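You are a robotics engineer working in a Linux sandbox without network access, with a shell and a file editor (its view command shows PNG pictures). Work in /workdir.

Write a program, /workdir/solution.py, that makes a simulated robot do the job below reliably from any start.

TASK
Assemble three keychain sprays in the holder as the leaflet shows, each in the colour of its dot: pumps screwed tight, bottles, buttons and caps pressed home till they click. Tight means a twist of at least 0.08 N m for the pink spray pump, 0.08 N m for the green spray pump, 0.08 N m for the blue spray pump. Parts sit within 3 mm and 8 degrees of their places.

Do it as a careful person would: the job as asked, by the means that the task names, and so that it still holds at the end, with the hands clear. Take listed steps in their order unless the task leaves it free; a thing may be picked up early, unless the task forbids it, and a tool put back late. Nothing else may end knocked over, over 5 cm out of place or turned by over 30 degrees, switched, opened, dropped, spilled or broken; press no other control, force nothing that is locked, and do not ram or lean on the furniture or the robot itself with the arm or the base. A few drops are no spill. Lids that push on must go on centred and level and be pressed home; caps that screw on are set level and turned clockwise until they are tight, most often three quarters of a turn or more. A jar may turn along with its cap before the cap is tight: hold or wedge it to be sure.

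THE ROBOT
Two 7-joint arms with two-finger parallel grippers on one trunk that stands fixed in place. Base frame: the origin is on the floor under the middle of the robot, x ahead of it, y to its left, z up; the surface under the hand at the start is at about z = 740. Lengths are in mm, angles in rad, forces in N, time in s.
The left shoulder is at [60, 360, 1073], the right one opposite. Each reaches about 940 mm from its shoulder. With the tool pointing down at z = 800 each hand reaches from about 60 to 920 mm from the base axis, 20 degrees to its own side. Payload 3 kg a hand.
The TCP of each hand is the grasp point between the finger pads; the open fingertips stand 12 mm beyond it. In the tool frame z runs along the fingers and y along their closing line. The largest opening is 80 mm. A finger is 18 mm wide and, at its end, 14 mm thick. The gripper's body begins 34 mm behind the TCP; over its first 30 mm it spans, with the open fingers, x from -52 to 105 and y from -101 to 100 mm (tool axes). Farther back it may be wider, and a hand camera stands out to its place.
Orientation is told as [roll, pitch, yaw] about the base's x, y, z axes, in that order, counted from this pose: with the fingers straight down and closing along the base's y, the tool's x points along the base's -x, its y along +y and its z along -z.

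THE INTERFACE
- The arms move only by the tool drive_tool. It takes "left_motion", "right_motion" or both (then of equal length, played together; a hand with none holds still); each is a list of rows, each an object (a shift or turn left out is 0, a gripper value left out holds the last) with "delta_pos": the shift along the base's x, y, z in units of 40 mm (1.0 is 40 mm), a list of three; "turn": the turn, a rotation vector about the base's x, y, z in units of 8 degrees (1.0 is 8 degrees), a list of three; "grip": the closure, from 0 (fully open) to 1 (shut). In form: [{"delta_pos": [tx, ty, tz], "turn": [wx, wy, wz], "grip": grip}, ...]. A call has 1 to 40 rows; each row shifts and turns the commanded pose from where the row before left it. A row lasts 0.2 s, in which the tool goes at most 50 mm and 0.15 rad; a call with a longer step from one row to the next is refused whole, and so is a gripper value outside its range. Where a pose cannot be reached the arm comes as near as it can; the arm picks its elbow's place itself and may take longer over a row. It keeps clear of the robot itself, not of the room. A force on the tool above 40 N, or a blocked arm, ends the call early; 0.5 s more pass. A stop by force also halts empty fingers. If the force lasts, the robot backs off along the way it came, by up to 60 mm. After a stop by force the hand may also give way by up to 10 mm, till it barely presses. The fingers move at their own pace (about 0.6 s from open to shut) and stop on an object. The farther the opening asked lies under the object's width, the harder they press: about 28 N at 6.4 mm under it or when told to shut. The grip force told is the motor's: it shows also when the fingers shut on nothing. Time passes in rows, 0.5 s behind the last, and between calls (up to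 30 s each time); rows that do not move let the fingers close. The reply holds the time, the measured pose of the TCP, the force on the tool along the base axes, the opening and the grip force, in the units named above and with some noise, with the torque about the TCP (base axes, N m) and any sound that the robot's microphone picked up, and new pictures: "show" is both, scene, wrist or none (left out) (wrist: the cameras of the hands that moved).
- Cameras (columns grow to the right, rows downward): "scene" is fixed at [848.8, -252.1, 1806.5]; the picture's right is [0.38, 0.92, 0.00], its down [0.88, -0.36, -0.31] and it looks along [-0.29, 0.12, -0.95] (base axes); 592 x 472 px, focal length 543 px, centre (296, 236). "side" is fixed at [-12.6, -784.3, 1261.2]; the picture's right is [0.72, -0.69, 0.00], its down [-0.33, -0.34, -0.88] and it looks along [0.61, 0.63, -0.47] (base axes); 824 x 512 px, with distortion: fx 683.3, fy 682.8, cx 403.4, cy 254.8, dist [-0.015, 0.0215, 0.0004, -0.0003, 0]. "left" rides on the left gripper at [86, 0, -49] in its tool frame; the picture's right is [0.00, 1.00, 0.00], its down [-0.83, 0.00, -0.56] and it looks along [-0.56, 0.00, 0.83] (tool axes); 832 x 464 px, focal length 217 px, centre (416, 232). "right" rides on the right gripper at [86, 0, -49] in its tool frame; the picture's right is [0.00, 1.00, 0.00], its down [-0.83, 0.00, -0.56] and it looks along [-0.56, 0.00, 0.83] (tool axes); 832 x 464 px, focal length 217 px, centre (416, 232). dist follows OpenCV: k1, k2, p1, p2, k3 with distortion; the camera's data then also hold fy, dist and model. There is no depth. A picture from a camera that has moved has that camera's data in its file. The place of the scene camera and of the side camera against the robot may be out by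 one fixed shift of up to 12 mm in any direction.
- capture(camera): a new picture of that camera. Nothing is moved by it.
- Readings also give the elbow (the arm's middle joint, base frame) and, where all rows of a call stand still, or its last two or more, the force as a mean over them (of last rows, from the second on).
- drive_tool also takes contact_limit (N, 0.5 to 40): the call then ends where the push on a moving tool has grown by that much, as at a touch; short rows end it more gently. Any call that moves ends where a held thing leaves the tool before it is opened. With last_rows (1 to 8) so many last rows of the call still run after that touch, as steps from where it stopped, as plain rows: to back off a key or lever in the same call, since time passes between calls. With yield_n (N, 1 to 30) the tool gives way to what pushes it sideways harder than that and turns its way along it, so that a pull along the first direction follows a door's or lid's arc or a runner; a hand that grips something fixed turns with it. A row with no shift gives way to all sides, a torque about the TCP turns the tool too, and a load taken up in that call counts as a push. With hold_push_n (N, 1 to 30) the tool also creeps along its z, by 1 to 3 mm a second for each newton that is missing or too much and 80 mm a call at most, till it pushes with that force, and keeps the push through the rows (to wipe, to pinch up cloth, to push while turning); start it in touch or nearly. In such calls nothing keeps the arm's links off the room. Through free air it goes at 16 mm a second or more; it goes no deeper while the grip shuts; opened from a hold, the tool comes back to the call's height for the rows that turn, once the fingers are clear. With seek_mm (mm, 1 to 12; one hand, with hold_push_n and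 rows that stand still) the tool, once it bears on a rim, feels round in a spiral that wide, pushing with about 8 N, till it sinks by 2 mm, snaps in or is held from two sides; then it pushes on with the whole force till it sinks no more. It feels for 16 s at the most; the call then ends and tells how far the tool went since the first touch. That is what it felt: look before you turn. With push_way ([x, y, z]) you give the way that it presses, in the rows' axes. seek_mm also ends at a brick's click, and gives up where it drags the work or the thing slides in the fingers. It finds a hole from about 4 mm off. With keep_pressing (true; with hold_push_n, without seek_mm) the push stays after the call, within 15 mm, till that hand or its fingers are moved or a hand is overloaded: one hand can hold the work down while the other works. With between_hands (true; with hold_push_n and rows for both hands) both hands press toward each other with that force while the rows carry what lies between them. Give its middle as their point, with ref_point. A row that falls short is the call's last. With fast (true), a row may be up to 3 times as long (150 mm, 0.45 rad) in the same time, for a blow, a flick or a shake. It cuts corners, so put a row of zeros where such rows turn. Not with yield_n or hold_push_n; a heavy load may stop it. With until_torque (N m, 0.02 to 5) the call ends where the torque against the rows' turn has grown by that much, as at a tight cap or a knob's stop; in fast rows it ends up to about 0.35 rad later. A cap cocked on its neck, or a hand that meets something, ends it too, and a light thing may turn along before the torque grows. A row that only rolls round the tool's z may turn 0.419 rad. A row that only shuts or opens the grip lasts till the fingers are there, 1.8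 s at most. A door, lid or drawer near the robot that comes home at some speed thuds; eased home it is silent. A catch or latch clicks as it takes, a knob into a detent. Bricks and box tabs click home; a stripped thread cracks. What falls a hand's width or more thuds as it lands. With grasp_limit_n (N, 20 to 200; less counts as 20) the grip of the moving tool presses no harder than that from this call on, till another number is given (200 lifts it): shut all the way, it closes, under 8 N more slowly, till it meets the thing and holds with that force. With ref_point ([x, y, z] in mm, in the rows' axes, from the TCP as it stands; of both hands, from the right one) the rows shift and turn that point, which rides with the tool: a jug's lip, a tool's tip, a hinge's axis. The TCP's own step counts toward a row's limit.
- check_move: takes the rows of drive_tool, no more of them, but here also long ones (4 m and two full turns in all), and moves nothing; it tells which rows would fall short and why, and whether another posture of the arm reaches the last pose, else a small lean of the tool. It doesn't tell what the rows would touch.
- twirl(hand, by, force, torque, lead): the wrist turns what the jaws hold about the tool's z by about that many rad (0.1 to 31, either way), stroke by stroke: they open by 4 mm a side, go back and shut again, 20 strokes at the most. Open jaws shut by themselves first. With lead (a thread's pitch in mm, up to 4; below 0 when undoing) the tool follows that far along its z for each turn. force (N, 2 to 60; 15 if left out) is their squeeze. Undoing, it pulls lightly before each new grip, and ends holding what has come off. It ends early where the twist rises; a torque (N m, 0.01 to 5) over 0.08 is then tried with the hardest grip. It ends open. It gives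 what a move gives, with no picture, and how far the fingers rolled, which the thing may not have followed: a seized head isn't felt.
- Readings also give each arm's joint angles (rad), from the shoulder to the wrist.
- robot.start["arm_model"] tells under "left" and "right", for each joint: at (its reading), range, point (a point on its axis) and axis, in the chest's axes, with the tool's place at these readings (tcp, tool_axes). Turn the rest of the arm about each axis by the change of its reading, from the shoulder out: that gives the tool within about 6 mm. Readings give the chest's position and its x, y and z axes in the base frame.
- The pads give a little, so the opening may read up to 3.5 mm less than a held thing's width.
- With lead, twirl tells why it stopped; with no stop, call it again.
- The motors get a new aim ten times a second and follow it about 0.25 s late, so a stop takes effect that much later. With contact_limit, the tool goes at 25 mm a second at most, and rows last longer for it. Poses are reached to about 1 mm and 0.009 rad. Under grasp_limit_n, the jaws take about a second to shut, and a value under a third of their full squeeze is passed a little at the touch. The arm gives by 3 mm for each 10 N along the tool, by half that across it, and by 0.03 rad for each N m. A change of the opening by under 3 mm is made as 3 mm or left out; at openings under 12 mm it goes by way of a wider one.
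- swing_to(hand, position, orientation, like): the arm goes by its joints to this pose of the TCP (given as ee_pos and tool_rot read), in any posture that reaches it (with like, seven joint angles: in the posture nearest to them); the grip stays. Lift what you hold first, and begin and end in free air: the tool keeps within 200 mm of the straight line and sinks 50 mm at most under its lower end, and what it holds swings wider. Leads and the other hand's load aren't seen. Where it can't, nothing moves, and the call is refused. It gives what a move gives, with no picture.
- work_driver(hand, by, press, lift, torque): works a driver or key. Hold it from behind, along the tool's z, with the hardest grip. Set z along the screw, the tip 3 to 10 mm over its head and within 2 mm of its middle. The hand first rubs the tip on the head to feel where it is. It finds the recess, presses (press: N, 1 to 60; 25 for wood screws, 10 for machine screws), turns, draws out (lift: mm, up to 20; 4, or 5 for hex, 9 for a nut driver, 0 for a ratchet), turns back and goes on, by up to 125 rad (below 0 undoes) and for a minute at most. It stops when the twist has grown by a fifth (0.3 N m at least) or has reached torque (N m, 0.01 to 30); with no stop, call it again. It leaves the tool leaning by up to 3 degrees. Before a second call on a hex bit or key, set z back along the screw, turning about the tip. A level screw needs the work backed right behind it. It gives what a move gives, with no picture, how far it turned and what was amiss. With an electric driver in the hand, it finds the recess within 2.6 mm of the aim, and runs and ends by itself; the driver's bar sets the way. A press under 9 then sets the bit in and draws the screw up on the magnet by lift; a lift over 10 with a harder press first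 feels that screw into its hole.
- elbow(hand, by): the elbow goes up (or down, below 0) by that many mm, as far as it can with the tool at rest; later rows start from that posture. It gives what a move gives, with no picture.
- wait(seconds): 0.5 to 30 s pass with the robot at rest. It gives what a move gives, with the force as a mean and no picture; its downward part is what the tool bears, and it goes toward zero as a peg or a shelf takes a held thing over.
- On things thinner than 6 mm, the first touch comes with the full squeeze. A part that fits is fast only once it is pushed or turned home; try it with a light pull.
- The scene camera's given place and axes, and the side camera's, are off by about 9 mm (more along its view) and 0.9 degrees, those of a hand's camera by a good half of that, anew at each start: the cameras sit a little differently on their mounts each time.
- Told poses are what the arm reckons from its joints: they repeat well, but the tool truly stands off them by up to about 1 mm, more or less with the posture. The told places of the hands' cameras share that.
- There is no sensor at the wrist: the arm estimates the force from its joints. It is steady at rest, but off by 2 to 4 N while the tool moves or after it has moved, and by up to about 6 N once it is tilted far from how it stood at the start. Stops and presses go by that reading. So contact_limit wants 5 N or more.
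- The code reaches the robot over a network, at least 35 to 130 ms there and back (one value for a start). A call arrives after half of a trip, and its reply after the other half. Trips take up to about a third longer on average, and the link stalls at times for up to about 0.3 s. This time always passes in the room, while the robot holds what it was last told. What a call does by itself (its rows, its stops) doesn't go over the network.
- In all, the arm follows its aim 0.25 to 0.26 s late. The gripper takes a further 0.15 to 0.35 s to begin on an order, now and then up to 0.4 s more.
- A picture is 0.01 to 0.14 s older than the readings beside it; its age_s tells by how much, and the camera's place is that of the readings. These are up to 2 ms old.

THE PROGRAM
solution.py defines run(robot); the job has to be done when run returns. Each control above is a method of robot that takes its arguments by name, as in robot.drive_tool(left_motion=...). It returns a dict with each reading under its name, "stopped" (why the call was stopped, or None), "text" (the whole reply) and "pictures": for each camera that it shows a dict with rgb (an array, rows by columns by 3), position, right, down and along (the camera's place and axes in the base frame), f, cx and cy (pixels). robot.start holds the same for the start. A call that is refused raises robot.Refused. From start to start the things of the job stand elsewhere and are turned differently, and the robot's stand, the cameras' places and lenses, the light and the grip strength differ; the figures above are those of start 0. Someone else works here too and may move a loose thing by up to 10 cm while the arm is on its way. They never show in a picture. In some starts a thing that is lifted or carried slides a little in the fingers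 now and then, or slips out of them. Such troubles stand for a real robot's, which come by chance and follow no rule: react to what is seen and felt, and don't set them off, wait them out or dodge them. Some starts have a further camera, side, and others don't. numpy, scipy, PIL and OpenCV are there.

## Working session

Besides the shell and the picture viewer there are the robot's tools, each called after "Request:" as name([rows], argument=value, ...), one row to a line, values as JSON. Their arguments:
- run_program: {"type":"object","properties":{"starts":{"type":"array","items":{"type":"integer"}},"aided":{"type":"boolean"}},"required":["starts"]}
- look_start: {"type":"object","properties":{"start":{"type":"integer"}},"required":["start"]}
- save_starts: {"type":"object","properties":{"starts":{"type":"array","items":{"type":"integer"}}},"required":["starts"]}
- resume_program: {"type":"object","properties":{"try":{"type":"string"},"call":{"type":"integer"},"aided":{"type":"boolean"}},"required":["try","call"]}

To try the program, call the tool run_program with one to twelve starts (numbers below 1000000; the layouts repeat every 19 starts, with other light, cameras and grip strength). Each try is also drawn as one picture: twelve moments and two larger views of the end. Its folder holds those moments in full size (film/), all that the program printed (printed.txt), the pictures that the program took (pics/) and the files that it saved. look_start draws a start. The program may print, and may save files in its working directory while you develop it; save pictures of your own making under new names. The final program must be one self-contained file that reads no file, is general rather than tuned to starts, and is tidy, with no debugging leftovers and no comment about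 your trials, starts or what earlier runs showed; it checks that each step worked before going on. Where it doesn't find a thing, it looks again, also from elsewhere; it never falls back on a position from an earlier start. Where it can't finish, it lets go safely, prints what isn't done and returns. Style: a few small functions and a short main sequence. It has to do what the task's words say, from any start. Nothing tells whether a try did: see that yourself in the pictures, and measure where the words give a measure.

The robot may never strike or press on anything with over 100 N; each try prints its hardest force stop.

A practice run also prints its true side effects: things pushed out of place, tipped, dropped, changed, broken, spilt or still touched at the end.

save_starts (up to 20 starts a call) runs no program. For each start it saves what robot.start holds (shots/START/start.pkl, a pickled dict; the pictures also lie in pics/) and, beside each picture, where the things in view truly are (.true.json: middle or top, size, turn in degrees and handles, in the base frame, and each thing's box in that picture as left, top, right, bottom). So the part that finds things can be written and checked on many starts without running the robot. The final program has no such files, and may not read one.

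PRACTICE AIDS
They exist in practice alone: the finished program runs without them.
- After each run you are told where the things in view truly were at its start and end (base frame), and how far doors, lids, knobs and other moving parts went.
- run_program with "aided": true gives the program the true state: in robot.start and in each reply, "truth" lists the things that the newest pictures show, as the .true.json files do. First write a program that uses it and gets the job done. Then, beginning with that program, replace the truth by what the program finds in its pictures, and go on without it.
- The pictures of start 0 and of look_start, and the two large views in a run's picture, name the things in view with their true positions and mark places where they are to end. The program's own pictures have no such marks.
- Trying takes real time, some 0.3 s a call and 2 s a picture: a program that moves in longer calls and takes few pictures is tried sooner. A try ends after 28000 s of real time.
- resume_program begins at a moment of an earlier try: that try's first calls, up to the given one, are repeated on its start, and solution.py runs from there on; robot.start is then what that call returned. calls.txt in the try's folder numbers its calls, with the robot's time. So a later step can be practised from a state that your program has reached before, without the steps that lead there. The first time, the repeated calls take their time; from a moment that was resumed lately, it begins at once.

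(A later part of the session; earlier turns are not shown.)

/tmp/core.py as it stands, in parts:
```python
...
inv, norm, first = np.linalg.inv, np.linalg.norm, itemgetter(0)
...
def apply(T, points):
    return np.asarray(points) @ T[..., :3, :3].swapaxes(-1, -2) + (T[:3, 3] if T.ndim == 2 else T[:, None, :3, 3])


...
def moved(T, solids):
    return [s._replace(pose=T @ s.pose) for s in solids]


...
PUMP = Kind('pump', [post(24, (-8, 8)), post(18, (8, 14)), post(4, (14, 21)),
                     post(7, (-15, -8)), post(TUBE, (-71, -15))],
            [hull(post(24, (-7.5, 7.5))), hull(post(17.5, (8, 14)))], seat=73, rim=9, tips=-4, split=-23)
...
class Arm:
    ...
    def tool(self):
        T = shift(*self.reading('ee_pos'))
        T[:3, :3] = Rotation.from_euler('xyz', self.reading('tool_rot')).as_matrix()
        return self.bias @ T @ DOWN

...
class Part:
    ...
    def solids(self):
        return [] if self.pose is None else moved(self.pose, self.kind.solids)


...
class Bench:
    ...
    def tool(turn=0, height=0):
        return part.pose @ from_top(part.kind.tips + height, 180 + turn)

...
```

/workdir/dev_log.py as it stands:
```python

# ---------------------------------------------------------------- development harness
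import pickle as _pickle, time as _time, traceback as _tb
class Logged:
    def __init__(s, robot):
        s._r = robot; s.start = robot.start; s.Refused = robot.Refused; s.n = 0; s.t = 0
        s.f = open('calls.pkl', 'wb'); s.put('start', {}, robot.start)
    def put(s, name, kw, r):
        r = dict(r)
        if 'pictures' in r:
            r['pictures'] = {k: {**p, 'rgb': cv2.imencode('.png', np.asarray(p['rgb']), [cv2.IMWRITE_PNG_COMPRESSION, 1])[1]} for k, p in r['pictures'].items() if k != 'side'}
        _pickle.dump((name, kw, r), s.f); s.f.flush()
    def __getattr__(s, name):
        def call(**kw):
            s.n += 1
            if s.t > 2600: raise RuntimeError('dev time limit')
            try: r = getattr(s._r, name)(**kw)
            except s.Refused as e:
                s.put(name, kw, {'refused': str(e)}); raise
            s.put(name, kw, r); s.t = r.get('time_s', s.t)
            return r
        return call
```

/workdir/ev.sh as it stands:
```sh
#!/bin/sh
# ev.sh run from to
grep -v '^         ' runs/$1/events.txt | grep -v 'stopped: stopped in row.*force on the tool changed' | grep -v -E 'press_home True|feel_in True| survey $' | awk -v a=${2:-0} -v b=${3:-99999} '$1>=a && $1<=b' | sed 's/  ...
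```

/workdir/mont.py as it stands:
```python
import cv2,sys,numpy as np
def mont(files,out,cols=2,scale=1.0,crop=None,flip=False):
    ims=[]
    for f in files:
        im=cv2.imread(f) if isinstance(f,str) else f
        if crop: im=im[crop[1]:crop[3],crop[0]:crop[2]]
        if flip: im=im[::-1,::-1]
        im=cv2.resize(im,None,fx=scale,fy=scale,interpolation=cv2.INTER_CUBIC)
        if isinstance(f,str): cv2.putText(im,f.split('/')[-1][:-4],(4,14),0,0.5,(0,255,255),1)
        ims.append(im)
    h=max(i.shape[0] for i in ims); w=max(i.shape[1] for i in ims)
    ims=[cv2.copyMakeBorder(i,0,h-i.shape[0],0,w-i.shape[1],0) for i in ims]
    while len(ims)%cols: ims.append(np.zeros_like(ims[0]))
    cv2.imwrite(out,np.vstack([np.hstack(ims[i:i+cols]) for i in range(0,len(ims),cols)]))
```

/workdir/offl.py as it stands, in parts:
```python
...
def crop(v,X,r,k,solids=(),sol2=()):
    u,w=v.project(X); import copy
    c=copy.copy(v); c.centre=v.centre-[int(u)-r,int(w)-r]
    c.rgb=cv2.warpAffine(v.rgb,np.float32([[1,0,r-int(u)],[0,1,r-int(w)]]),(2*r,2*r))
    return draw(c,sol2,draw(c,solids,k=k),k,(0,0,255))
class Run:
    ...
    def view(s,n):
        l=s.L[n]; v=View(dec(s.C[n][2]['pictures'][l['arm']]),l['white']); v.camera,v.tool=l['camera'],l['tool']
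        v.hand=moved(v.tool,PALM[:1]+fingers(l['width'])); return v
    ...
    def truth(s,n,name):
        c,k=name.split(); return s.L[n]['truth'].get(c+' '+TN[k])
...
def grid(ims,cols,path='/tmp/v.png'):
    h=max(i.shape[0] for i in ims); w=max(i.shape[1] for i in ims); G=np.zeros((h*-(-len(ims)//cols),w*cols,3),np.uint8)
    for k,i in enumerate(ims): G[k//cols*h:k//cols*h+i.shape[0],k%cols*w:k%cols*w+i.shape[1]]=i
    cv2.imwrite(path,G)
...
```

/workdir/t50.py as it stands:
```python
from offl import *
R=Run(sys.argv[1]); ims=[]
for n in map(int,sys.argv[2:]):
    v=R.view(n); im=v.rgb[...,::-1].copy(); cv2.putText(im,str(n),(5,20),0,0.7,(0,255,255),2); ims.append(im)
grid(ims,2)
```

Request:
run_program(starts=[131,150,118,119,114,115,120,121,124,129,130,132], aided=true)

```text
start 131: the program ran to its end; ended at 1662 s after 953 calls; force stops 0; side effects: none; picture: runs/024_start131/film.png
truly, at the start (base frame, mm): pink bottle bumper middle [823.0, 265.0, 757.0], turned 174.0 degrees; pink key ring collar middle [593.0, 351.0, 762.0], turned -180.0 degrees; green bottle bumper middle [520.0, 176.0, 758.0], turned 123.0 degrees; green key ring collar middle [593.0, 211.0, 762.0], turned -180.0 degrees; blue bottle bumper middle [515.0, 279.0, 757.0], turned 109.0 degrees; blue key ring collar middle [593.0, 281.0, 762.0], turned -180.0 degrees; pink mini bottle middle [675.0, 190.0, 765.0], turned -32.0 degrees; pink spray pump middle [561.0, -82.0, 760.0], turned 92.0 degrees; pink spray button middle [592.0, -235.0, 754.0], turned -87.0 degrees; pink dust cap middle [638.0, -234.0, 760.0], turned 6.0 degrees; green mini bottle middle [725.0, 338.0, 765.0], turned 73.0 degrees; green spray pump middle [761.0, 121.0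, 760.0], turned 160.0 degrees; green spray button middle [776.0, -157.0, 754.0], turned -177.0 degrees; green dust cap middle [749.0, -12.0, 760.0], turned 165.0 degrees; blue mini bottle middle [835.0, 341.0, 761.0], turned 0.0 degrees; blue spray pump middle [740.0, -324.0, 760.0], turned -175.0 degrees
truly, at the end (base frame, mm): pink bottle bumper middle [694.0, 87.0, 769.0], turned -179.0 degrees; pink key ring collar middle [681.0, 86.0, 829.0], turned -179.0 degrees; green bottle bumper middle [695.0, 7.0, 769.0], turned 90.0 degrees; green key ring collar middle [683.0, 6.0, 830.0], turned -178.0 degrees; blue bottle bumper middle [696.0, -73.0, 769.0], turned -179.0 degrees; blue key ring collar middle [684.0, -74.0, 830.0], turned -179.0 degrees; pink mini bottle middle [694.0, 87.0, 802.0], turned 91.0 degrees; pink spray pump middle [694.0, 87.0, 814.0], turned -92.0 degrees; pink spray button middle [694.0, 87.0, 861.0], turned -90.0 degrees; pink dust cap middle [694.0, 87.0, 860.0], turned 5.0 degrees; green mini bottle middle [695.0, 7.0, 802.0], turned -179.0 degrees; green spray pump middle [695.0, 7.0, 814.0], turned 104.0 degrees; green spray button middle [695.0, 7.0, 861.0], turned -89.0 degrees; green dust cap middle [695.0, 7.0, 860.0], turned 165.0 degrees; blue mini bottle middle [696.0, -73.0, 802.0], turned -179.0 degrees; blue spray pump middle [696.0, -73.0, 814.0], turned -86.0 degrees
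Trouble: the fingers missed the blue pump
Trouble: the blue pump could not be brought out
Trouble: the green button has been moved
calls 953 t 1661.7

start 150: the program ran to its end; ended at 2227 s after 1338 calls; force stops 0; side effects: none; picture: runs/024_start150/film.png
truly, at the start (base frame, mm): pink bottle bumper middle [823.0, 265.0, 757.0], turned 174.0 degrees; pink key ring collar middle [593.0, 351.0, 762.0], turned -180.0 degrees; green bottle bumper middle [520.0, 176.0, 758.0], turned 123.0 degrees; green key ring collar middle [593.0, 211.0, 762.0], turned -180.0 degrees; blue bottle bumper middle [515.0, 279.0, 757.0], turned 109.0 degrees; blue key ring collar middle [593.0, 281.0, 762.0], turned -180.0 degrees; pink mini bottle middle [675.0, 191.0, 765.0], turned -32.0 degrees; pink spray pump middle [561.0, -82.0, 760.0], turned 92.0 degrees; pink spray button middle [592.0, -235.0, 754.0], turned -87.0 degrees; pink dust cap middle [638.0, -234.0, 760.0], turned 6.0 degrees; green mini bottle middle [725.0, 338.0, 765.0], turned 73.0 degrees; green spray pump middle [761.0, 121.0, 760.0], turned 160.0 degrees; green spray button middle [776.0, -157.0, 754.0], turned -177.0 degrees; green dust cap middle [749.0, -12.0, 760.0], turned 165.0 degrees; blue mini bottle middle [835.0, 341.0, 761.0], turned 0.0 degrees; blue spray pump middle [740.0, -324.0, 760.0], turned -175.0 degrees
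truly, at the end (base frame, mm): pink bottle bumper middle [695.0, 87.0, 769.0], turned 180.0 degrees; pink key ring collar middle [682.0, 87.0, 830.0], turned 180.0 degrees; green bottle bumper middle [696.0, 7.0, 769.0], turned 91.0 degrees; green key ring collar middle [684.0, 7.0, 830.0], turned -179.0 degrees; blue bottle bumper middle [781.0, -40.0, 769.0], turned -12.0 degrees; blue key ring collar middle [765.0, -149.0, 750.0], turned -172.0 degrees; pink mini bottle middle [695.0, 87.0, 802.0], turned 90.0 degrees; pink spray pump middle [695.0, 87.0, 814.0], turned -91.0 degrees; pink spray button middle [599.0, -235.0, 754.0], turned -86.0 degrees; pink dust cap middle [645.0, -234.0, 760.0], turned 7.0 degrees; green mini bottle middle [696.0, 7.0, 802.0], turned -179.0 degrees; green spray pump middle [696.0, 7.0, 814.0], turned 94.0 degrees; green spray button middle [648.0, -313.0, 754.0], turned -136.0 degrees; green dust cap middle [754.0, -11.0, 760.0], turned 165.0 degrees; blue mini bottle middle [774.0, -73.0, 766.0], turned -12.0 degrees; blue spray pump middle [723.0, -64.0, 775.0], turned 103.0 degrees
Trouble: there is no way to take the blue bottle
Trouble: the blue pump is not fast
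Trouble: the right hand met something
Trouble: the blue pump is not fast
Trouble: the blue pump was not found
Trouble: the blue pump was not found
Trouble: the blue pump was not found
Trouble: the blue pump was not found
Trouble: the blue pump is not where it was
Trouble: the blue pump was not found
Trouble: the blue pump was not found
Trouble: the blue pump was not found
Trouble: the blue pump was not found
Trouble: the right arm finds no place to look from
Trouble: the blue pump was not found
Trouble: the blue pump was not found
Trouble: the right arm finds no place to look from
Trouble: the blue pump was not found
Trouble: the blue pump was not found
Trouble: the right arm finds no place to look from
Not done: blue pump, pink button, green button, blue button, pink cap, green cap, blue cap
calls 1338 t 2227.4

start 118: the program ran to its end; ended at 1504 s after 889 calls; force stops 0; side effects: none; picture: runs/024_start118/film.png
truly, at the start (base frame, mm): pink bottle bumper middle [464.0, 511.0, 758.0], turned -178.0 degrees; pink key ring collar middle [443.0, 451.0, 762.0], turned -180.0 degrees; green bottle bumper middle [630.0, 373.0, 759.0], turned -89.0 degrees; green key ring collar middle [443.0, 311.0, 762.0], turned -180.0 degrees; blue bottle bumper middle [640.0, 293.0, 759.0], turned -100.0 degrees; blue key ring collar middle [443.0, 381.0, 762.0], turned -180.0 degrees; pink mini bottle middle [358.0, 404.0, 761.0], turned -180.0 degrees; pink spray pump middle [634.0, -296.0, 760.0], turned 74.0 degrees; pink spray button middle [376.0, 31.0, 754.0], turned -47.0 degrees; pink dust cap middle [468.0, -321.0, 751.0], turned -10.0 degrees; green mini bottle middle [403.0, 498.0, 765.0], turned -39.0 degrees; green spray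 pump middle [428.0, -127.0, 760.0], turned 154.0 degrees; green spray button middle [639.0, -31.0, 754.0], turned 52.0 degrees; green dust cap middle [528.0, -129.0, 760.0], turned -40.0 degrees; blue mini bottle middle [617.0, 220.0, 765.0], turned -116.0 degrees; blue spray pump middle [465.0, -2.0, 764.0], turned 161.0 degrees
truly, at the end (base frame, mm): pink bottle bumper middle [541.0, 186.0, 769.0], turned 179.0 degrees; pink key ring collar middle [529.0, 185.0, 829.0], turned 179.0 degrees; green bottle bumper middle [541.0, 106.0, 769.0], turned -90.0 degrees; green key ring collar middle [529.0, 106.0, 830.0], turned -177.0 degrees; blue bottle bumper middle [542.0, 26.0, 769.0], turned -90.0 degrees; blue key ring collar middle [530.0, 25.0, 830.0], turned 180.0 degrees; pink mini bottle middle [542.0, 186.0, 802.0], turned 89.0 degrees; pink spray pump middle [542.0, 186.0, 814.0], turned -72.0 degrees; pink spray button middle [542.0, 186.0, 861.0], turned -89.0 degrees; pink dust cap middle [542.0, 186.0, 859.0], turned -134.0 degrees; green mini bottle middle [541.0, 106.0, 802.0], turned -180.0 degrees; green spray pump middle [541.0, 106.0, 814.0], turned -91.0 degrees; green spray button middle [541.0, 106.0, 861.0], turned -93.0 degrees; green dust cap middle [541.0, 106.0, 860.0], turned -41.0 degrees; blue mini bottle middle [542.0, 26.0, 802.0], turned 180.0 degrees; blue spray pump middle [542.0, 26.0, 814.0], turned 82.0 degrees
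calls 889 t 1504.3

start 119: the program ran to its end; ended at 1243 s after 742 calls; force stops 0; side effects: none; picture: runs/024_start119/film.png
truly, at the start (base frame, mm): pink bottle bumper middle [628.0, 72.0, 759.0], turned 20.0 degrees; pink key ring collar middle [443.0, 351.0, 762.0], turned -180.0 degrees; green bottle bumper middle [423.0, 79.0, 759.0], turned 52.0 degrees; green key ring collar middle [443.0, 211.0, 762.0], turned -180.0 degrees; blue bottle bumper middle [614.0, -42.0, 759.0], turned -107.0 degrees; blue key ring collar middle [443.0, 281.0, 762.0], turned -180.0 degrees; pink mini bottle middle [409.0, 144.0, 765.0], turned -65.0 degrees; pink spray pump middle [497.0, -277.0, 758.0], turned 0.0 degrees; pink spray button middle [447.0, -71.0, 754.0], turned -26.0 degrees; pink dust cap middle [449.0, -137.0, 760.0], turned 41.0 degrees; green mini bottle middle [639.0, 159.0, 765.0], turned 11.0 degrees; green spray pump middle [567.0, -173.0, 760.0], turned -88.0 degrees; green spray button middle [448.0, -281.0, 754.0], turned -137.0 degrees; green dust cap middle [498.0, -175.0, 760.0], turned -179.0 degrees; blue mini bottle middle [504.0, 194.0, 765.0], turned -164.0 degrees; blue spray pump middle [399.0, -77.0, 760.0], turned -144.0 degrees
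truly, at the end (base frame, mm): pink bottle bumper middle [541.0, 87.0, 769.0], turned 90.0 degrees; pink key ring collar middle [530.0, 86.0, 830.0], turned 179.0 degrees; green bottle bumper middle [541.0, 7.0, 769.0], turned 91.0 degrees; green key ring collar middle [528.0, 7.0, 829.0], turned -179.0 degrees; blue bottle bumper middle [541.0, -74.0, 769.0], turned -179.0 degrees; blue key ring collar middle [530.0, -74.0, 830.0], turned 179.0 degrees; pink mini bottle middle [541.0, 87.0, 802.0], turned 90.0 degrees; pink spray pump middle [541.0, 87.0, 814.0], turned -137.0 degrees; pink spray button middle [541.0, 87.0, 861.0], turned -93.0 degrees; pink dust cap middle [541.0, 87.0, 860.0], turned 38.0 degrees; green mini bottle middle [541.0, 7.0, 802.0], turned -179.0 degrees; green spray pump middle [541.0, 7.0, 814.0], turned -88.0 degrees; green spray button middle [541.0, 7.0, 861.0], turned -94.0 degrees; green dust cap middle [541.0, 7.0, 860.0], turned 179.0 degrees; blue mini bottle middle [541.0, -74.0, 802.0], turned -179.0 degrees; blue spray pump middle [541.0, -74.0, 814.0], turned -90.0 degrees
Trouble: the pink bottle is not where it was
calls 742 t 1242.5

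start 114: the program ran to its end; ended at 1396 s after 856 calls; force stops 0; side effects: none; picture: runs/024_start114/film.png
truly, at the start (base frame, mm): pink bottle bumper middle [554.0, 93.0, 759.0], turned -150.0 degrees; pink key ring collar middle [543.0, 301.0, 762.0], turned -180.0 degrees; green bottle bumper middle [605.0, 328.0, 759.0], turned -78.0 degrees; green key ring collar middle [543.0, 161.0, 762.0], turned -180.0 degrees; blue bottle bumper middle [608.0, 238.0, 759.0], turned -13.0 degrees; blue key ring collar middle [543.0, 231.0, 762.0], turned -180.0 degrees; pink mini bottle middle [465.0, 3.0, 764.0], turned -180.0 degrees; pink spray pump middle [557.0, -564.0, 751.0], turned -139.0 degrees; pink spray button middle [559.0, -159.0, 754.0], turned -73.0 degrees; pink dust cap middle [636.0, -436.0, 760.0], turned 125.0 degrees; green mini bottle middle [735.0, 175.0, 765.0], turned -11.0 degrees; green spray pump middle [758.0, -6.0, 760.0], turned -66.0 degrees; green spray button middle [716.0, -452.0, 746.0], turned 178.0 degrees; green dust cap middle [484.0, -381.0, 760.0], turned 144.0 degrees; blue mini bottle middle [682.0, 221.0, 765.0], turned 57.0 degrees; blue spray pump middle [778.0, -345.0, 760.0], turned -47.0 degrees
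truly, at the end (base frame, mm): pink bottle bumper middle [635.0, 37.0, 769.0], turned -88.0 degrees; pink key ring collar middle [622.0, 36.0, 829.0], turned -178.0 degrees; green bottle bumper middle [637.0, -43.0, 769.0], turned -89.0 degrees; green key ring collar middle [626.0, -43.0, 830.0], turned -179.0 degrees; blue bottle bumper middle [639.0, -123.0, 769.0], turned 0.0 degrees; blue key ring collar middle [627.0, -122.0, 830.0], turned 179.0 degrees; pink mini bottle middle [635.0, 37.0, 802.0], turned 92.0 degrees; pink spray pump middle [635.0, 37.0, 814.0], turned -145.0 degrees; pink spray button middle [635.0, 37.0, 861.0], turned -89.0 degrees; pink dust cap middle [635.0, 37.0, 860.0], turned 127.0 degrees; green mini bottle middle [637.0, -43.0, 802.0], turned -179.0 degrees; green spray pump middle [637.0, -43.0, 814.0], turned -86.0 degrees; green spray button middle [637.0, -43.0, 861.0], turned -89.0 degrees; green dust cap middle [637.0, -43.0, 860.0], turned 146.0 degrees; blue mini bottle middle [639.0, -123.0, 802.0], turned -179.0 degrees; blue spray pump middle [639.0, -123.0, 814.0], turned -69.0 degrees
calls 856 t 1396.5

start 115: the program ran to its end; ended at 1316 s after 800 calls; force stops 0; side effects: none; picture: runs/024_start115/film.png
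truly, at the start (base frame, mm): pink bottle bumper middle [699.0, 248.0, 759.0], turned 5.0 degrees; pink key ring collar middle [493.0, 301.0, 762.0], turned -180.0 degrees; green bottle bumper middle [611.0, 170.0, 759.0], turned 74.0 degrees; green key ring collar middle [493.0, 161.0, 762.0], turned -180.0 degrees; blue bottle bumper middle [497.0, -107.0, 759.0], turned -64.0 degrees; blue key ring collar middle [493.0, 231.0, 762.0], turned -180.0 degrees; pink mini bottle middle [595.0, 342.0, 765.0], turned 82.0 degrees; pink spray pump middle [433.0, -252.0, 760.0], turned 147.0 degrees; pink spray button middle [652.0, -146.0, 754.0], turned -46.0 degrees; pink dust cap middle [606.0, -257.0, 760.0], turned 151.0 degrees; green mini bottle middle [453.0, 385.0, 757.0], turned 86.0 degrees; green spray pump middle [684.0, -2.0, 760.0], turned 19.0 degrees; green spray button middle [447.0, -430.0, 754.0], turned -158.0 degrees; green dust cap middle [514.0, 15.0, 760.0], turned 93.0 degrees; blue mini bottle middle [529.0, 352.0, 765.0], turned 102.0 degrees; blue spray pump middle [528.0, -263.0, 760.0], turned 26.0 degrees
truly, at the end (base frame, mm): pink bottle bumper middle [584.0, 37.0, 769.0], turned 3.0 degrees; pink key ring collar middle [571.0, 35.0, 829.0], turned -176.0 degrees; green bottle bumper middle [588.0, -43.0, 769.0], turned 94.0 degrees; green key ring collar middle [575.0, -44.0, 829.0], turned -178.0 degrees; blue bottle bumper middle [592.0, -123.0, 769.0], turned -86.0 degrees; blue key ring collar middle [580.0, -124.0, 829.0], turned -177.0 degrees; pink mini bottle middle [584.0, 37.0, 802.0], turned 93.0 degrees; pink spray pump middle [584.0, 37.0, 814.0], turned -85.0 degrees; pink spray button middle [584.0, 37.0,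 861.0], turned -86.0 degrees; pink dust cap middle [584.0, 37.0, 860.0], turned 154.0 degrees; green mini bottle middle [588.0, -43.0, 802.0], turned -86.0 degrees; green spray pump middle [588.0, -43.0, 814.0], turned -82.0 degrees; green spray button middle [588.0, -43.0, 861.0], turned -85.0 degrees; green dust cap middle [588.0, -43.0, 860.0], turned 96.0 degrees; blue mini bottle middle [592.0, -123.0, 802.0], turned -176.0 degrees; blue spray pump middle [592.0, -123.0, 814.0], turned -83.0 degrees
calls 800 t 1316.3

start 120: the program ran to its end; ended at 1405 s after 836 calls; force stops 0; side effects: none; picture: runs/024_start120/film.png
truly, at the start (base frame, mm): pink bottle bumper middle [556.0, -6.0, 759.0], turned 37.0 degrees; pink key ring collar middle [543.0, 301.0, 762.0], turned 180.0 degrees; green bottle bumper middle [640.0, 197.0, 759.0], turned -64.0 degrees; green key ring collar middle [543.0, 161.0, 762.0], turned -180.0 degrees; blue bottle bumper middle [710.0, 49.0, 759.0], turned 171.0 degrees; blue key ring collar middle [543.0, 231.0, 762.0], turned -180.0 degrees; pink mini bottle middle [664.0, 309.0, 765.0], turned -29.0 degrees; pink spray pump middle [473.0, -258.0, 751.0], turned -154.0 degrees; pink spray button middle [754.0, -147.0, 754.0], turned 137.0 degrees; pink dust cap middle [482.0, 53.0, 760.0], turned 77.0 degrees; green mini bottle middle [745.0, -24.0, 765.0], turned -176.0 degrees; green spray pump middle [664.0, -217.0, 760.0], turned -167.0 degrees; green spray button middle [496.0, -122.0, 754.0], turned -62.0 degrees; green dust cap middle [559.0, -206.0, 760.0], turned 72.0 degrees; blue mini bottle middle [736.0, 329.0, 765.0], turned 64.0 degrees; blue spray pump middle [508.0, -408.0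, 760.0], turned 32.0 degrees
truly, at the end (base frame, mm): pink bottle bumper middle [642.0, 36.0, 769.0], turned 1.0 degrees; pink key ring collar middle [629.0, 36.0, 829.0], turned 180.0 degrees; green bottle bumper middle [641.0, -44.0, 769.0], turned -1.0 degrees; green key ring collar middle [629.0, -44.0, 830.0], turned -179.0 degrees; blue bottle bumper middle [641.0, -124.0, 769.0], turned 180.0 degrees; blue key ring collar middle [629.0, -124.0, 830.0], turned 178.0 degrees; pink mini bottle middle [642.0, 36.0, 802.0], turned 91.0 degrees; pink spray pump middle [642.0, 36.0, 815.0], turned -143.0 degrees; pink spray button middle [642.0, 36.0, 861.0], turned -91.0 degrees; pink dust cap middle [642.0, 36.0, 860.0], turned 76.0 degrees; green mini bottle middle [641.0, -44.0, 802.0], turned 179.0 degrees; green spray pump middle [641.0, -44.0, 814.0], turned -103.0 degrees; green spray button middle [641.0, -44.0, 861.0], turned -90.0 degrees; green dust cap middle [641.0, -44.0, 860.0], turned 68.0 degrees; blue mini bottle middle [641.0, -124.0, 802.0], turned -180.0 degrees; blue spray pump middle [641.0, -124.0, 814.0], turned -88.0 degrees
Trouble: the green collar slipped out of the hand
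calls 836 t 1405.3

start 121: the program ran to its end; ended at 1295 s after 767 calls; force stops 0; side effects: none; picture: runs/024_start121/film.png
truly, at the start (base frame, mm): pink bottle bumper middle [505.0, 35.0, 759.0], turned -149.0 degrees; pink key ring collar middle [493.0, 301.0, 762.0], turned -180.0 degrees; green bottle bumper middle [674.0, 6.0, 759.0], turned 86.0 degrees; green key ring collar middle [493.0, 161.0, 762.0], turned -180.0 degrees; blue bottle bumper middle [439.0, 48.0, 759.0], turned -93.0 degrees; blue key ring collar middle [493.0, 231.0, 762.0], turned -180.0 degrees; pink mini bottle middle [513.0, 99.0, 765.0], turned 19.0 degrees; pink spray pump middle [636.0, -228.0, 760.0], turned 128.0 degrees; pink spray button middle [452.0, -2.0, 754.0], turned 48.0 degrees; pink dust cap middle [697.0, -191.0, 760.0], turned -12.0 degrees; green mini bottle middle [686.0, 96.0, 765.0], turned -13.0 degrees; green spray pump middle [500.0, -22.0, 760.0], turned 129.0 degrees; green spray button middle [476.0, -195.0, 754.0], turned -119.0 degrees; green dust cap middle [515.0, -381.0, 760.0], turned -80.0 degrees; blue mini bottle middle [561.0, 199.0, 765.0], turned -93.0 degrees; blue spray pump middle [677.0, -143.0, 760.0], turned 54.0 degrees
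truly, at the end (base frame, mm): pink bottle bumper middle [591.0, 36.0, 769.0], turned -180.0 degrees; pink key ring collar middle [580.0, 36.0, 830.0], turned -177.0 degrees; green bottle bumper middle [591.0, -43.0, 769.0], turned 90.0 degrees; green key ring collar middle [578.0, -44.0, 829.0], turned -180.0 degrees; blue bottle bumper middle [591.0, -124.0, 769.0], turned -90.0 degrees; blue key ring collar middle [578.0, -125.0, 829.0], turned -179.0 degrees; pink mini bottle middle [591.0, 36.0, 802.0], turned 90.0 degrees; pink spray pump middle [591.0, 36.0, 814.0], turned -90.0 degrees; pink spray button middle [591.0, 36.0, 861.0], turned -92.0 degrees; pink dust cap middle [591.0, 36.0, 860.0], turned -12.0 degrees; green mini bottle middle [591.0, -43.0, 802.0], turned -180.0 degrees; green spray pump middle [591.0, -43.0, 814.0], turned -85.0 degrees; green spray button middle [591.0, -43.0, 861.0], turned -89.0 degrees; green dust cap middle [591.0, -43.0, 860.0], turned -80.0 degrees; blue mini bottle middle [591.0, -124.0, 802.0], turned -179.0 degrees; blue spray pump middle [591.0, -124.0, 815.0], turned -66.0 degrees
calls 767 t 1295.1

start 124: the program ran to its end; ended at 1734 s after 1025 calls; force stops 1, the hardest at 40 N; side effects: none; picture: runs/024_start124/film.png
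truly, at the start (base frame, mm): pink bottle bumper middle [568.0, 30.0, 759.0], turned 30.0 degrees; pink key ring collar middle [593.0, 351.0, 762.0], turned -180.0 degrees; green bottle bumper middle [713.0, 387.0, 759.0], turned 52.0 degrees; green key ring collar middle [593.0, 211.0, 762.0], turned -180.0 degrees; blue bottle bumper middle [706.0, 272.0, 759.0], turned 56.0 degrees; blue key ring collar middle [593.0, 281.0, 762.0], turned -180.0 degrees; pink mini bottle middle [782.0, 404.0, 765.0], turned 94.0 degrees; pink spray pump middle [517.0, -232.0, 751.0], turned 161.0 degrees; pink spray button middle [622.0, -107.0, 754.0], turned -89.0 degrees; pink dust cap middle [740.0, -168.0, 760.0], turned -108.0 degrees; green mini bottle middle [800.0, 3.0, 765.0], turned -93.0 degrees; green spray pump middle [598.0, -51.0, 760.0], turned 61.0 degrees; green spray button middle [605.0, -378.0, 754.0], turned 134.0 degrees; green dust cap middle [688.0, -356.0, 760.0], turned -159.0 degrees; blue mini bottle middle [548.0, 162.0, 765.0], turned 171.0 degrees; blue spray pump middle [772.0, -102.0, 760.0], turned -66.0 degrees
truly, at the end (base frame, mm): pink bottle bumper middle [691.0, 86.0, 769.0], turned 89.0 degrees; pink key ring collar middle [678.0, 86.0, 829.0], turned 179.0 degrees; green bottle bumper middle [691.0, 7.0, 769.0], turned 0.0 degrees; green key ring collar middle [679.0, 7.0, 830.0], turned -179.0 degrees; blue bottle bumper middle [691.0, -73.0, 769.0], turned 91.0 degrees; blue key ring collar middle [678.0, -73.0, 829.0], turned -179.0 degrees; pink mini bottle middle [691.0, 86.0, 802.0], turned 89.0 degrees; pink spray pump middle [691.0, 86.0, 814.0], turned -35.0 degrees; pink spray button middle [691.0, 86.0, 861.0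], turned -87.0 degrees; pink dust cap middle [691.0, 86.0, 860.0], turned -138.0 degrees; green mini bottle middle [691.0, 7.0, 802.0], turned -180.0 degrees; green spray pump middle [691.0, 7.0, 814.0], turned -94.0 degrees; green spray button middle [691.0, 7.0, 861.0], turned -90.0 degrees; green dust cap middle [691.0, 7.0, 860.0], turned -160.0 degrees; blue mini bottle middle [691.0, -73.0, 802.0], turned 91.0 degrees; blue spray pump middle [691.0, -73.0, 815.0], turned -82.0 degrees
Trouble: there is no way to take the green bottle
Trouble: there is no way to take the green bottle
calls 1025 t 1733.7

start 129: the program ran to its end; ended at 1399 s after 862 calls; force stops 1, the hardest at 40 N; side effects: none; picture: runs/024_start129/film.png
truly, at the start (base frame, mm): pink bottle bumper middle [526.0, 37.0, 759.0], turned 111.0 degrees; pink key ring collar middle [593.0, 351.0, 762.0], turned -180.0 degrees; green bottle bumper middle [558.0, 140.0, 759.0], turned -104.0 degrees; green key ring collar middle [593.0, 211.0, 762.0], turned -180.0 degrees; blue bottle bumper middle [559.0, -29.0, 759.0], turned -36.0 degrees; blue key ring collar middle [593.0, 281.0, 762.0], turned -180.0 degrees; pink mini bottle middle [604.0, 72.0, 765.0], turned 110.0 degrees; pink spray pump middle [826.0, -96.0, 751.0], turned -6.0 degrees; pink spray button middle [587.0, 27.0, 754.0], turned -136.0 degrees; pink dust cap middle [757.0, -134.0, 760.0], turned 166.0 degrees; green mini bottle middle [681.0, 296.0, 765.0], turned 25.0 degrees; green spray pump middle [744.0, -399.0, 760.0], turned -158.0 degrees; green spray button middle [543.0, -350.0, 754.0], turned -42.0 degrees; green dust cap middle [503.0, -101.0, 751.0], turned -90.0 degrees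; blue mini bottle middle [849.0, 264.0, 757.0], turned 17.0 degrees; blue spray pump middle [620.0, -313.0, 760.0], turned 123.0 degrees
truly, at the end (base frame, mm): pink bottle bumper middle [691.0, 87.0, 769.0], turned 91.0 degrees; pink key ring collar middle [678.0, 87.0, 829.0], turned 180.0 degrees; green bottle bumper middle [692.0, 6.0, 769.0], turned -90.0 degrees; green key ring collar middle [681.0, 6.0, 830.0], turned 179.0 degrees; blue bottle bumper middle [691.0, -74.0, 769.0], turned -90.0 degrees; blue key ring collar middle [679.0, -75.0, 830.0], turned -180.0 degrees; pink mini bottle middle [691.0, 87.0, 802.0], turned 90.0 degrees; pink spray pump middle [691.0, 87.0, 814.0], turned -34.0 degrees; pink spray button middle [691.0, 87.0, 861.0], turned -91.0 degrees; pink dust cap middle [691.0, 87.0, 860.0], turned 167.0 degrees; green mini bottle middle [692.0, 6.0, 802.0], turned 180.0 degrees; green spray pump middle [692.0, 6.0, 815.0], turned -82.0 degrees; green spray button middle [692.0, 6.0, 861.0], turned -90.0 degrees; green dust cap middle [692.0, 6.0, 860.0], turned 164.0 degrees; blue mini bottle middle [691.0, -74.0, 802.0], turned 90.0 degrees; blue spray pump middle [691.0, -74.0, 814.0], turned -90.0 degrees
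calls 862 t 1398.7

start 130: the program ran to its end; ended at 1564 s after 925 calls; force stops 0; side effects: none; picture: runs/024_start130/film.png
truly, at the start (base frame, mm): pink bottle bumper middle [428.0, 488.0, 759.0], turned 172.0 degrees; pink key ring collar middle [493.0, 451.0, 762.0], turned 180.0 degrees; green bottle bumper middle [421.0, 270.0, 758.0], turned -129.0 degrees; green key ring collar middle [493.0, 311.0, 762.0], turned -180.0 degrees; blue bottle bumper middle [692.0, 190.0, 759.0], turned -4.0 degrees; blue key ring collar middle [493.0, 381.0, 762.0], turned 180.0 degrees; pink mini bottle middle [669.0, 30.0, 765.0], turned 166.0 degrees; pink spray pump middle [577.0, -120.0, 760.0], turned 52.0 degrees; pink spray button middle [457.0, -183.0, 754.0], turned 120.0 degrees; pink dust cap middle [457.0, 146.0, 760.0], turned -87.0 degrees; green mini bottle middle [480.0, 502.0, 765.0], turned 85.0 degrees; green spray pump middle [618.0, -266.0, 760.0], turned 146.0 degrees; green spray button middle [722.0, -82.0, 747.0], turned -88.0 degrees; green dust cap middle [665.0, -291.0, 760.0], turned -147.0 degrees; blue mini bottle middle [458.0, 199.0, 765.0], turned 142.0 degrees; blue spray pump middle [456.0, -49.0, 760.0], turned 127.0 degrees
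truly, at the end (base frame, mm): pink bottle bumper middle [581.0, 189.0, 769.0], turned -177.0 degrees; pink key ring collar middle [568.0, 188.0, 829.0], turned -178.0 degrees; green bottle bumper middle [584.0, 110.0, 769.0], turned -88.0 degrees; green key ring collar middle [572.0, 108.0, 830.0], turned -176.0 degrees; blue bottle bumper middle [587.0, 29.0, 769.0], turned 3.0 degrees; blue key ring collar middle [574.0, 28.0, 829.0], turned -177.0 degrees; pink mini bottle middle [581.0, 189.0, 802.0], turned 93.0 degrees; pink spray pump middle [581.0, 189.0, 814.0], turned -83.0 degrees; pink spray button middle [581.0, 189.0, 861.0], turned -91.0 degrees; pink dust cap middle [581.0, 189.0, 860.0], turned -84.0 degrees; green mini bottle middle [584.0, 110.0, 802.0], turned -178.0 degrees; green spray pump middle [584.0, 110.0, 814.0], turned -178.0 degrees; green spray button middle [584.0, 110.0, 861.0], turned -87.0 degrees; green dust cap middle [584.0, 110.0, 860.0], turned -112.0 degrees; blue mini bottle middle [587.0, 29.0, 802.0], turned -177.0 degrees; blue spray pump middle [587.0, 29.0, 814.0], turned -88.0 degrees
Trouble: the green pump is not where it was
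calls 925 t 1564.0

start 132: the program ran to its end; ended at 1362 s after 821 calls; force stops 0; side effects: none; picture: runs/024_start132/film.png
truly, at the start (base frame, mm): pink bottle bumper middle [556.0, -15.0, 759.0], turned -38.0 degrees; pink key ring collar middle [543.0, 301.0, 762.0], turned -180.0 degrees; green bottle bumper middle [544.0, 59.0, 759.0], turned -21.0 degrees; green key ring collar middle [543.0, 161.0, 762.0], turned -180.0 degrees; blue bottle bumper middle [512.0, -112.0, 759.0], turned 175.0 degrees; blue key ring collar middle [543.0, 231.0, 762.0], turned -180.0 degrees; pink mini bottle middle [485.0, 69.0, 765.0], turned -4.0 degrees; pink spray pump middle [747.0, -509.0, 752.0], turned 132.0 degrees; pink spray button middle [677.0, -363.0, 754.0], turned 148.0 degrees; pink dust cap middle [566.0, -200.0, 760.0], turned 82.0 degrees; green mini bottle middle [731.0, 40.0, 765.0], turned 115.0 degrees; green spray pump middle [744.0, -208.0, 760.0], turned -93.0 degrees; green spray button middle [668.0, -414.0, 754.0], turned 149.0 degrees; green dust cap middle [736.0, -153.0, 760.0], turned 95.0 degrees; blue mini bottle middle [477.0, 203.0, 765.0], turned 164.0 degrees; blue spray pump middle [544.0, -285.0, 760.0], turned 173.0 degrees
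truly, at the end (base frame, mm): pink bottle bumper middle [641.0, 36.0, 769.0], turned -90.0 degrees; pink key ring collar middle [630.0, 38.0, 830.0], turned 177.0 degrees; green bottle bumper middle [641.0, -43.0, 769.0], turned 1.0 degrees; green key ring collar middle [628.0, -43.0, 829.0], turned -179.0 degrees; blue bottle bumper middle [641.0, -123.0, 769.0], turned -180.0 degrees; blue key ring collar middle [629.0, -123.0, 830.0], turned -179.0 degrees; pink mini bottle middle [641.0, 36.0, 802.0], turned 89.0 degrees; pink spray pump middle [641.0, 36.0, 814.0], turned 92.0 degrees; pink spray button middle [641.0, 36.0, 861.0], turned -90.0 degrees; pink dust cap middle [641.0, 36.0, 860.0], turned 83.0 degrees; green mini bottle middle [641.0, -43.0, 802.0], turned -179.0 degrees; green spray pump middle [641.0, -43.0, 814.0], turned -71.0 degrees; green spray button middle [641.0, -43.0, 861.0], turned -91.0 degrees; green dust cap middle [641.0, -43.0, 860.0], turned 120.0 degrees; blue mini bottle middle [641.0, -123.0, 802.0], turned -180.0 degrees; blue spray pump middle [641.0, -123.0, 814.0], turned -91.0 degrees
calls 821 t 1362.0
```

```bash
cd /workdir && export OMP_NUM_THREADS=1 OPENBLAS_NUM_THREADS=1; cp -r src src_024
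grep -h clings runs/024_*/events.txt | awk '{print $NF}' | sort | uniq -c; grep clings runs/024_*/events.txt | grep True; ./ev.sh 024_start150 560 860 | uniq | cut -c1-130
```

```text
     36 False
      3 True
runs/024_start114/events.txt: 260    415 clings pink bottle True 
runs/024_start124/events.txt: 399    644 clings blue bottle True 
runs/024_start129/events.txt: 307    473 clings green bottle True 
 562 902 hand_over green pump to right w 23.1 
 569 912 measure_hold green pump right slide 4.3 d(tool) [2.3 0.6 -1.9] [-0.0 -4.3 0.0] err [-0.7 -0.4 -3.9] tilt 4/1 
 572 919 lower green pump over 2.4 F [0.2 -1.0 2.0] 
 575 921 stopped: the twist at the wrist rose to the torque asked for
 575 981 screw_tight True z 1.4 
 580 984 bearing green collar -3.0 err [-0.4 -0.8 -0.5] tilt 0/0 yaw -179/-179.0 
 581 986 fit_part DONE green pump err [0.1 -0.7 0.5] tilt 0/0 
 589 998 inspect blue pump right err [2.6 -1.2 0.5] tilt 90/87 
 599 1016 take blue pump right pass cost 2.2 w 1.2 
 608 1030 measure_hold blue pump right slide 4.0 d(tool) [-2.9 0.1 2.3] [-0.0 0.4 0.0] err [-0.1 -3.5 0.3] tilt 45/41 
 616 1042 hand_over blue pump to left w 23.5 
 625 1057 measure_hold blue pump left slide 3.8 d(tool) [1.1 0.4 -1.8] [0.0 1.5 0.0] err [3.0 -2.5 -3.1] tilt 2/3 
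 627 1060 lower blue pump over 71.5 F [0.3 0.4 0.4] 
 630 1063 lower blue pump over 59.9 F [-0.4 -0.5 -1.3] 
 633 1066 lower blue pump over 60.8 F [0.0 -1.6 -0.8] 
 636 1068 lower blue pump over 60.1 F [0.4 -1.8 -0.1] 
 639 1071 lower blue pump over 61.0 F [0.7 -0.5 -0.2] 
 642 1074 lower blue pump over 60.0 F [0.7 -0.9 -1.9] 
 645 1078 lower blue pump over 56.0 F [2.1 -0.3 1.2] 
 645 1078 feel_in False [3.1 -0.1 56.0] 
 652 1088 measure_hold blue pump left slide 5.0 d(tool) [0.6 0.1 0.5] [0.0 -4.0 -0.0] err [2.1 -2.8 -3.3] tilt 4/5 
 655 1096 lower blue pump over -5.1 F [1.5 -0.7 -0.4] 
 658 1098 stopped: the jaws are shut, and hold nothing
 659 1101 stopped: the jaws are shut, and hold nothing
 660 1104 screw_tight False z 6.6 
 661 1106 TROUBLE the blue pump is not fast
 700 1169 inspect blue pump right err [1.5 2.1 -8.5] tilt 90/106 
 707 1185 TROUBLE the right hand met something
 748 1251 inspect blue pump right err [1.9 2.3 -8.5] tilt 90/106 
 759 1272 take blue pump right move cost 3.1 w 22.8 
 764 1280 lower blue pump over -1.2 F [-0.3 -0.1 1.5] 
 766 1282 set_down right 
 772 1290 inspect blue pump right err [-0.1 -0.4 -0.5] tilt 90/90 
 780 1300 take blue pump right pass cost 2.2 w 1.2 
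 787 1312 measure_hold blue pump right slide 2.1 d(tool) [-0.9 0.1 1.5] [0.0 -0.6 0.0] err [-0.5 -1.6 -0.4] tilt 46/45 
 795 1323 hand_over blue pump to left w 23.1 
 804 1338 measure_hold blue pump left slide 2.7 d(tool) [1.8 -0.2 -1.8] [-0.0 -0.8 0.0] err [1.4 -0.6 -2.8] tilt 1/1 
 807 1345 lower blue pump over -5.1 F [0.9 -1.8 -1.9] 
 810 1347 stopped: the jaws are shut, and hold nothing
 811 1351 stopped: the jaws are shut, and hold nothing
 812 1354 screw_tight False z 6.3 
 813 1355 TROUBLE the blue pump is not fast
 846 1407 TROUBLE the blue pump was not found
```

```bash
cd /workdir && export OMP_NUM_THREADS=1 OPENBLAS_NUM_THREADS=1; python cl.py 024_start150 625 656 "blue mini" | grep -v -E "swing r|capture|drive r" | cut -c1-150; python t50.py 024_start150 619 622 647 650 2>&1 | tail -1; python - <<'E'
from offl import *
R=Run('024_start150'); print([(n,l['tags'][0],l['arm']) for n,l in R.L.items() if 600<n<665])
E
```

```text
626 swing l to [696 -73 936] [-0 2 1] -> [694.9 -72.5 935.7] [-0 1 0] F[1 -2 -1] w23.4 T[697 -74 802] t0 y-180.0
627 drive l 15r [0.7 -0.1 -74.4] contact=6 -> [695.7 -71.6 920.8] [-0 1 1] F[0 0 0] w23.4 T[697 -74 802] t0 y-180.0 STOP
628 drive l 1r [0 0 4] -> [695.5 -72.2 924.4] [-0 1 0] F[-1 -1 -2] w23.4 T[697 -74 802] t0 y-180.0
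629 drive l 1r [-1.6 -0.4 0 ] -> [694.5 -72.4 924 ] [0 2 1] F[0 -1 -2] w23.4 T[697 -74 802] t0 y-180.0
630 drive l 13r [-0.6 -0.2 -62.7] contact=6 -> [694.3 -72.2 909.2] [0 2 1] F[-0 -0 -1] w23.4 T[697 -74 803] t1 y-179.0 STOP
631 drive l 1r [0 0 4] -> [694.3 -72.5 913 ] [0 2 1] F[1 -2 -2] w23.4 T[697 -74 803] t1 y-179.0
632 drive l 1r [3 -0 0] -> [696.6 -72.6 913.2] [-0 1 1] F[-0 -2 -3] w23.4 T[698 -75 803] t2 y-179.0
633 drive l 11r [0.7 0.1 -51.9] contact=6 -> [696.6 -72.5 910.1] [-0 1 1] F[0 -2 -1] w23.4 T[698 -75 803] t2 y-179.0 STOP
634 drive l 1r [0 0 4] -> [696.4 -72.2 913.8] [-0 1 1] F[-0 -1 -2] w23.4 T[697 -75 803] t2 y-179.0
635 drive l 1r [-0.8 1.3 0 ] -> [695.9 -71.2 914.2] [-0 1 0] F[1 -3 -2] w23.4 T[697 -74 803] t1 y-179.0
636 drive l 11r [-0.3 0.3 -52.9] contact=6 -> [696 -70.7 909.4] [-0 1 1] F[0 -2 -0] w23.4 T[697 -74 803] t1 y-179.0 STOP
637 drive l 1r [0 0 4] -> [695.7 -70.6 913.1] [-0 1 1] F[0 -2 -2] w23.4 T[697 -74 803] t1 y-179.0
638 drive l 1r [-0.1 -3.7 0 ] -> [695.5 -74.9 913.6] [-0 2 1] F[0 -1 -0] w23.4 T[697 -76 803] t3 y-179.0
639 drive l 11r [0.1 0.6 -52.3] contact=6 -> [696 -74.7 910.3] [0 2 1] F[1 -0 -0] w23.4 T[697 -76 803] t3 y-179.0 STOP
640 drive l 1r [0 0 4] -> [695.8 -74.7 913.8] [-0 2 1] F[1 -2 -2] w23.4 T[697 -76 803] t3 y-179.0
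641 drive l 1r [-3.6 2.1 0 ] -> [693 -72.9 913.5] [0 1 1] F[-0 -2 -2] w23.4 T[697 -76 803] t3 y-179.0
642 drive l 11r [-0.8 0.3 -52.2] contact=6 -> [692.9 -72.6 909.3] [0 1 1] F[1 -1 -2] w23.4 T[697 -74 802] t0 y-179.0 STOP
643 drive l 1r [0 0 4] -> [692.5 -73.4 913.2] [0 1 1] F[-1 -1 -2] w23.4 T[697 -74 802] t0 y-179.0
644 drive l 2r [6.5 0.9 0 ] -> [699.7 -73 913.9] [-0 1 0] F[1 -1 -0] w23.4 T[700 -74 804] t5 y-179.0
645 drive l 11r [-0.7 0.5 -52.6] contact=6 -> [698.7 -72.7 905.3] [-0 1 0] F[2 -0 1] w23.4 T[699 -74 803] t4 y-179.0 STOP
646 drive l 5r [-3.1 0.1 53.5] -> [695.9 -72.5 958.1] [-0 2 0] F[0 -2 -2] w23.3 T[696 -91 812] t37 y-171.0
653 swing l to [695 -72 935] [-0 -2 1] -> [695.2 -72.2 936 ] [-0 -2 1] F[1 -2 -1] w23.3 T[776 -78 766] t94 y8.0
654 drive l 16r [-0.3 -0.3 -75.1] contact=6 -> [694.8 -73 860.5] [-0 -2 1] F[-1 -2 -0] w23.3 T[776 -78 766] t94 y8.0
655 drive l 9r [0.1 0.5 -16.6] contact=6 -> [695 -71.9 843.8] [-0 -2 1] F[2 -1 -0] w23.3 T[776 -78 766] t94 y8.0
656 drive l 1r grip 35 grasp_l=200 -> [695 -71.8 843.8] [-0 -2 1] F[2 -1 -0] w35.4 T[776 -78 766] t94 y8.0
KeyError: 622
[(607, 'hand_over', 'right'), (608, 'hand_over', 'left'), (619, 'put_on', 'left'), (623, 'view_from', 'right'), (647, 'put_on', 'left'), (650, 'view_from', 'right')]
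```

```bash
cd /workdir && export OMP_NUM_THREADS=1 OPENBLAS_NUM_THREADS=1; cat > t57.py <<'E'
from offl import *
R=Run(sys.argv[1]); ims=[]
for n in map(int,sys.argv[2:]):
    l=R.L[n]; nxt=min(k for k in R.L if k>n and R.L[k]['tags'][0]!='view_from'); v=R.view(n)
    a=[a for a in ('left','right') if l['holds'][a][0]!='None'][0]; name,hold,tool,w=l['holds'][a]
    h2=R.L[nxt]['holds'][a][1]; T=tool@inv(hold); T2=tool@inv(h2)
    k=max(2,int(norm(v.eye-T[:3,3])/45)); im=crop(v,apply(T,(0,0,-30)),280//k,k,moved(T2,PUMP.solids[:1]+PUMP.solids[-1:])); ims.append(im)
    print(n,name,R.truth(n,name),apply(T2,(0,0,-25)),apply(T2,(0,0,-71)),T2[:3,2])
grid(ims,2)
E
python t57.py 024_start150 619 623 647 650 | cut -c1-330
```

```text
619 blue pump {'name': 'blue spray pump', 'centre': [696.0, -71.0, 925.0], 'size': [24.0, 24.0, 92.0], 'yaw': -89.0, 'tilt': 4, 'foot_top_z': [879.0, 972.0]} [699.1  -73.57 922.07] [700.33 -73.54 876.09] [-0.03 -0.    1.  ]
623 blue pump {'name': 'blue spray pump', 'centre': [696.0, -71.0, 926.0], 'size': [24.0, 24.0, 92.0], 'yaw': -89.0, 'tilt': 3, 'foot_top_z': [879.0, 972.0]} [698.8  -73.24 922.17] [700.03 -73.3  876.19] [-0.03  0.    1.  ]
647 blue pump {'name': 'blue spray pump', 'centre': [693.0, -71.0, 927.0], 'size': [24.0, 24.0, 92.0], 'yaw': -90.0, 'tilt': 5, 'foot_top_z': [880.0, 974.0]} [695.08 -73.62 923.64] [691.61 -73.7  877.77] [0.08 0.   1.  ]
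650 blue pump {'name': 'blue spray pump', 'centre': [693.0, -71.0, 927.0], 'size': [24.0, 24.0, 92.0], 'yaw': -90.0, 'tilt': 5, 'foot_top_z': [880.0, 974.0]} [695.35 -73.32 923.74] [691.97 -73.41 877.86] [0.07 0.   1.  ]
```

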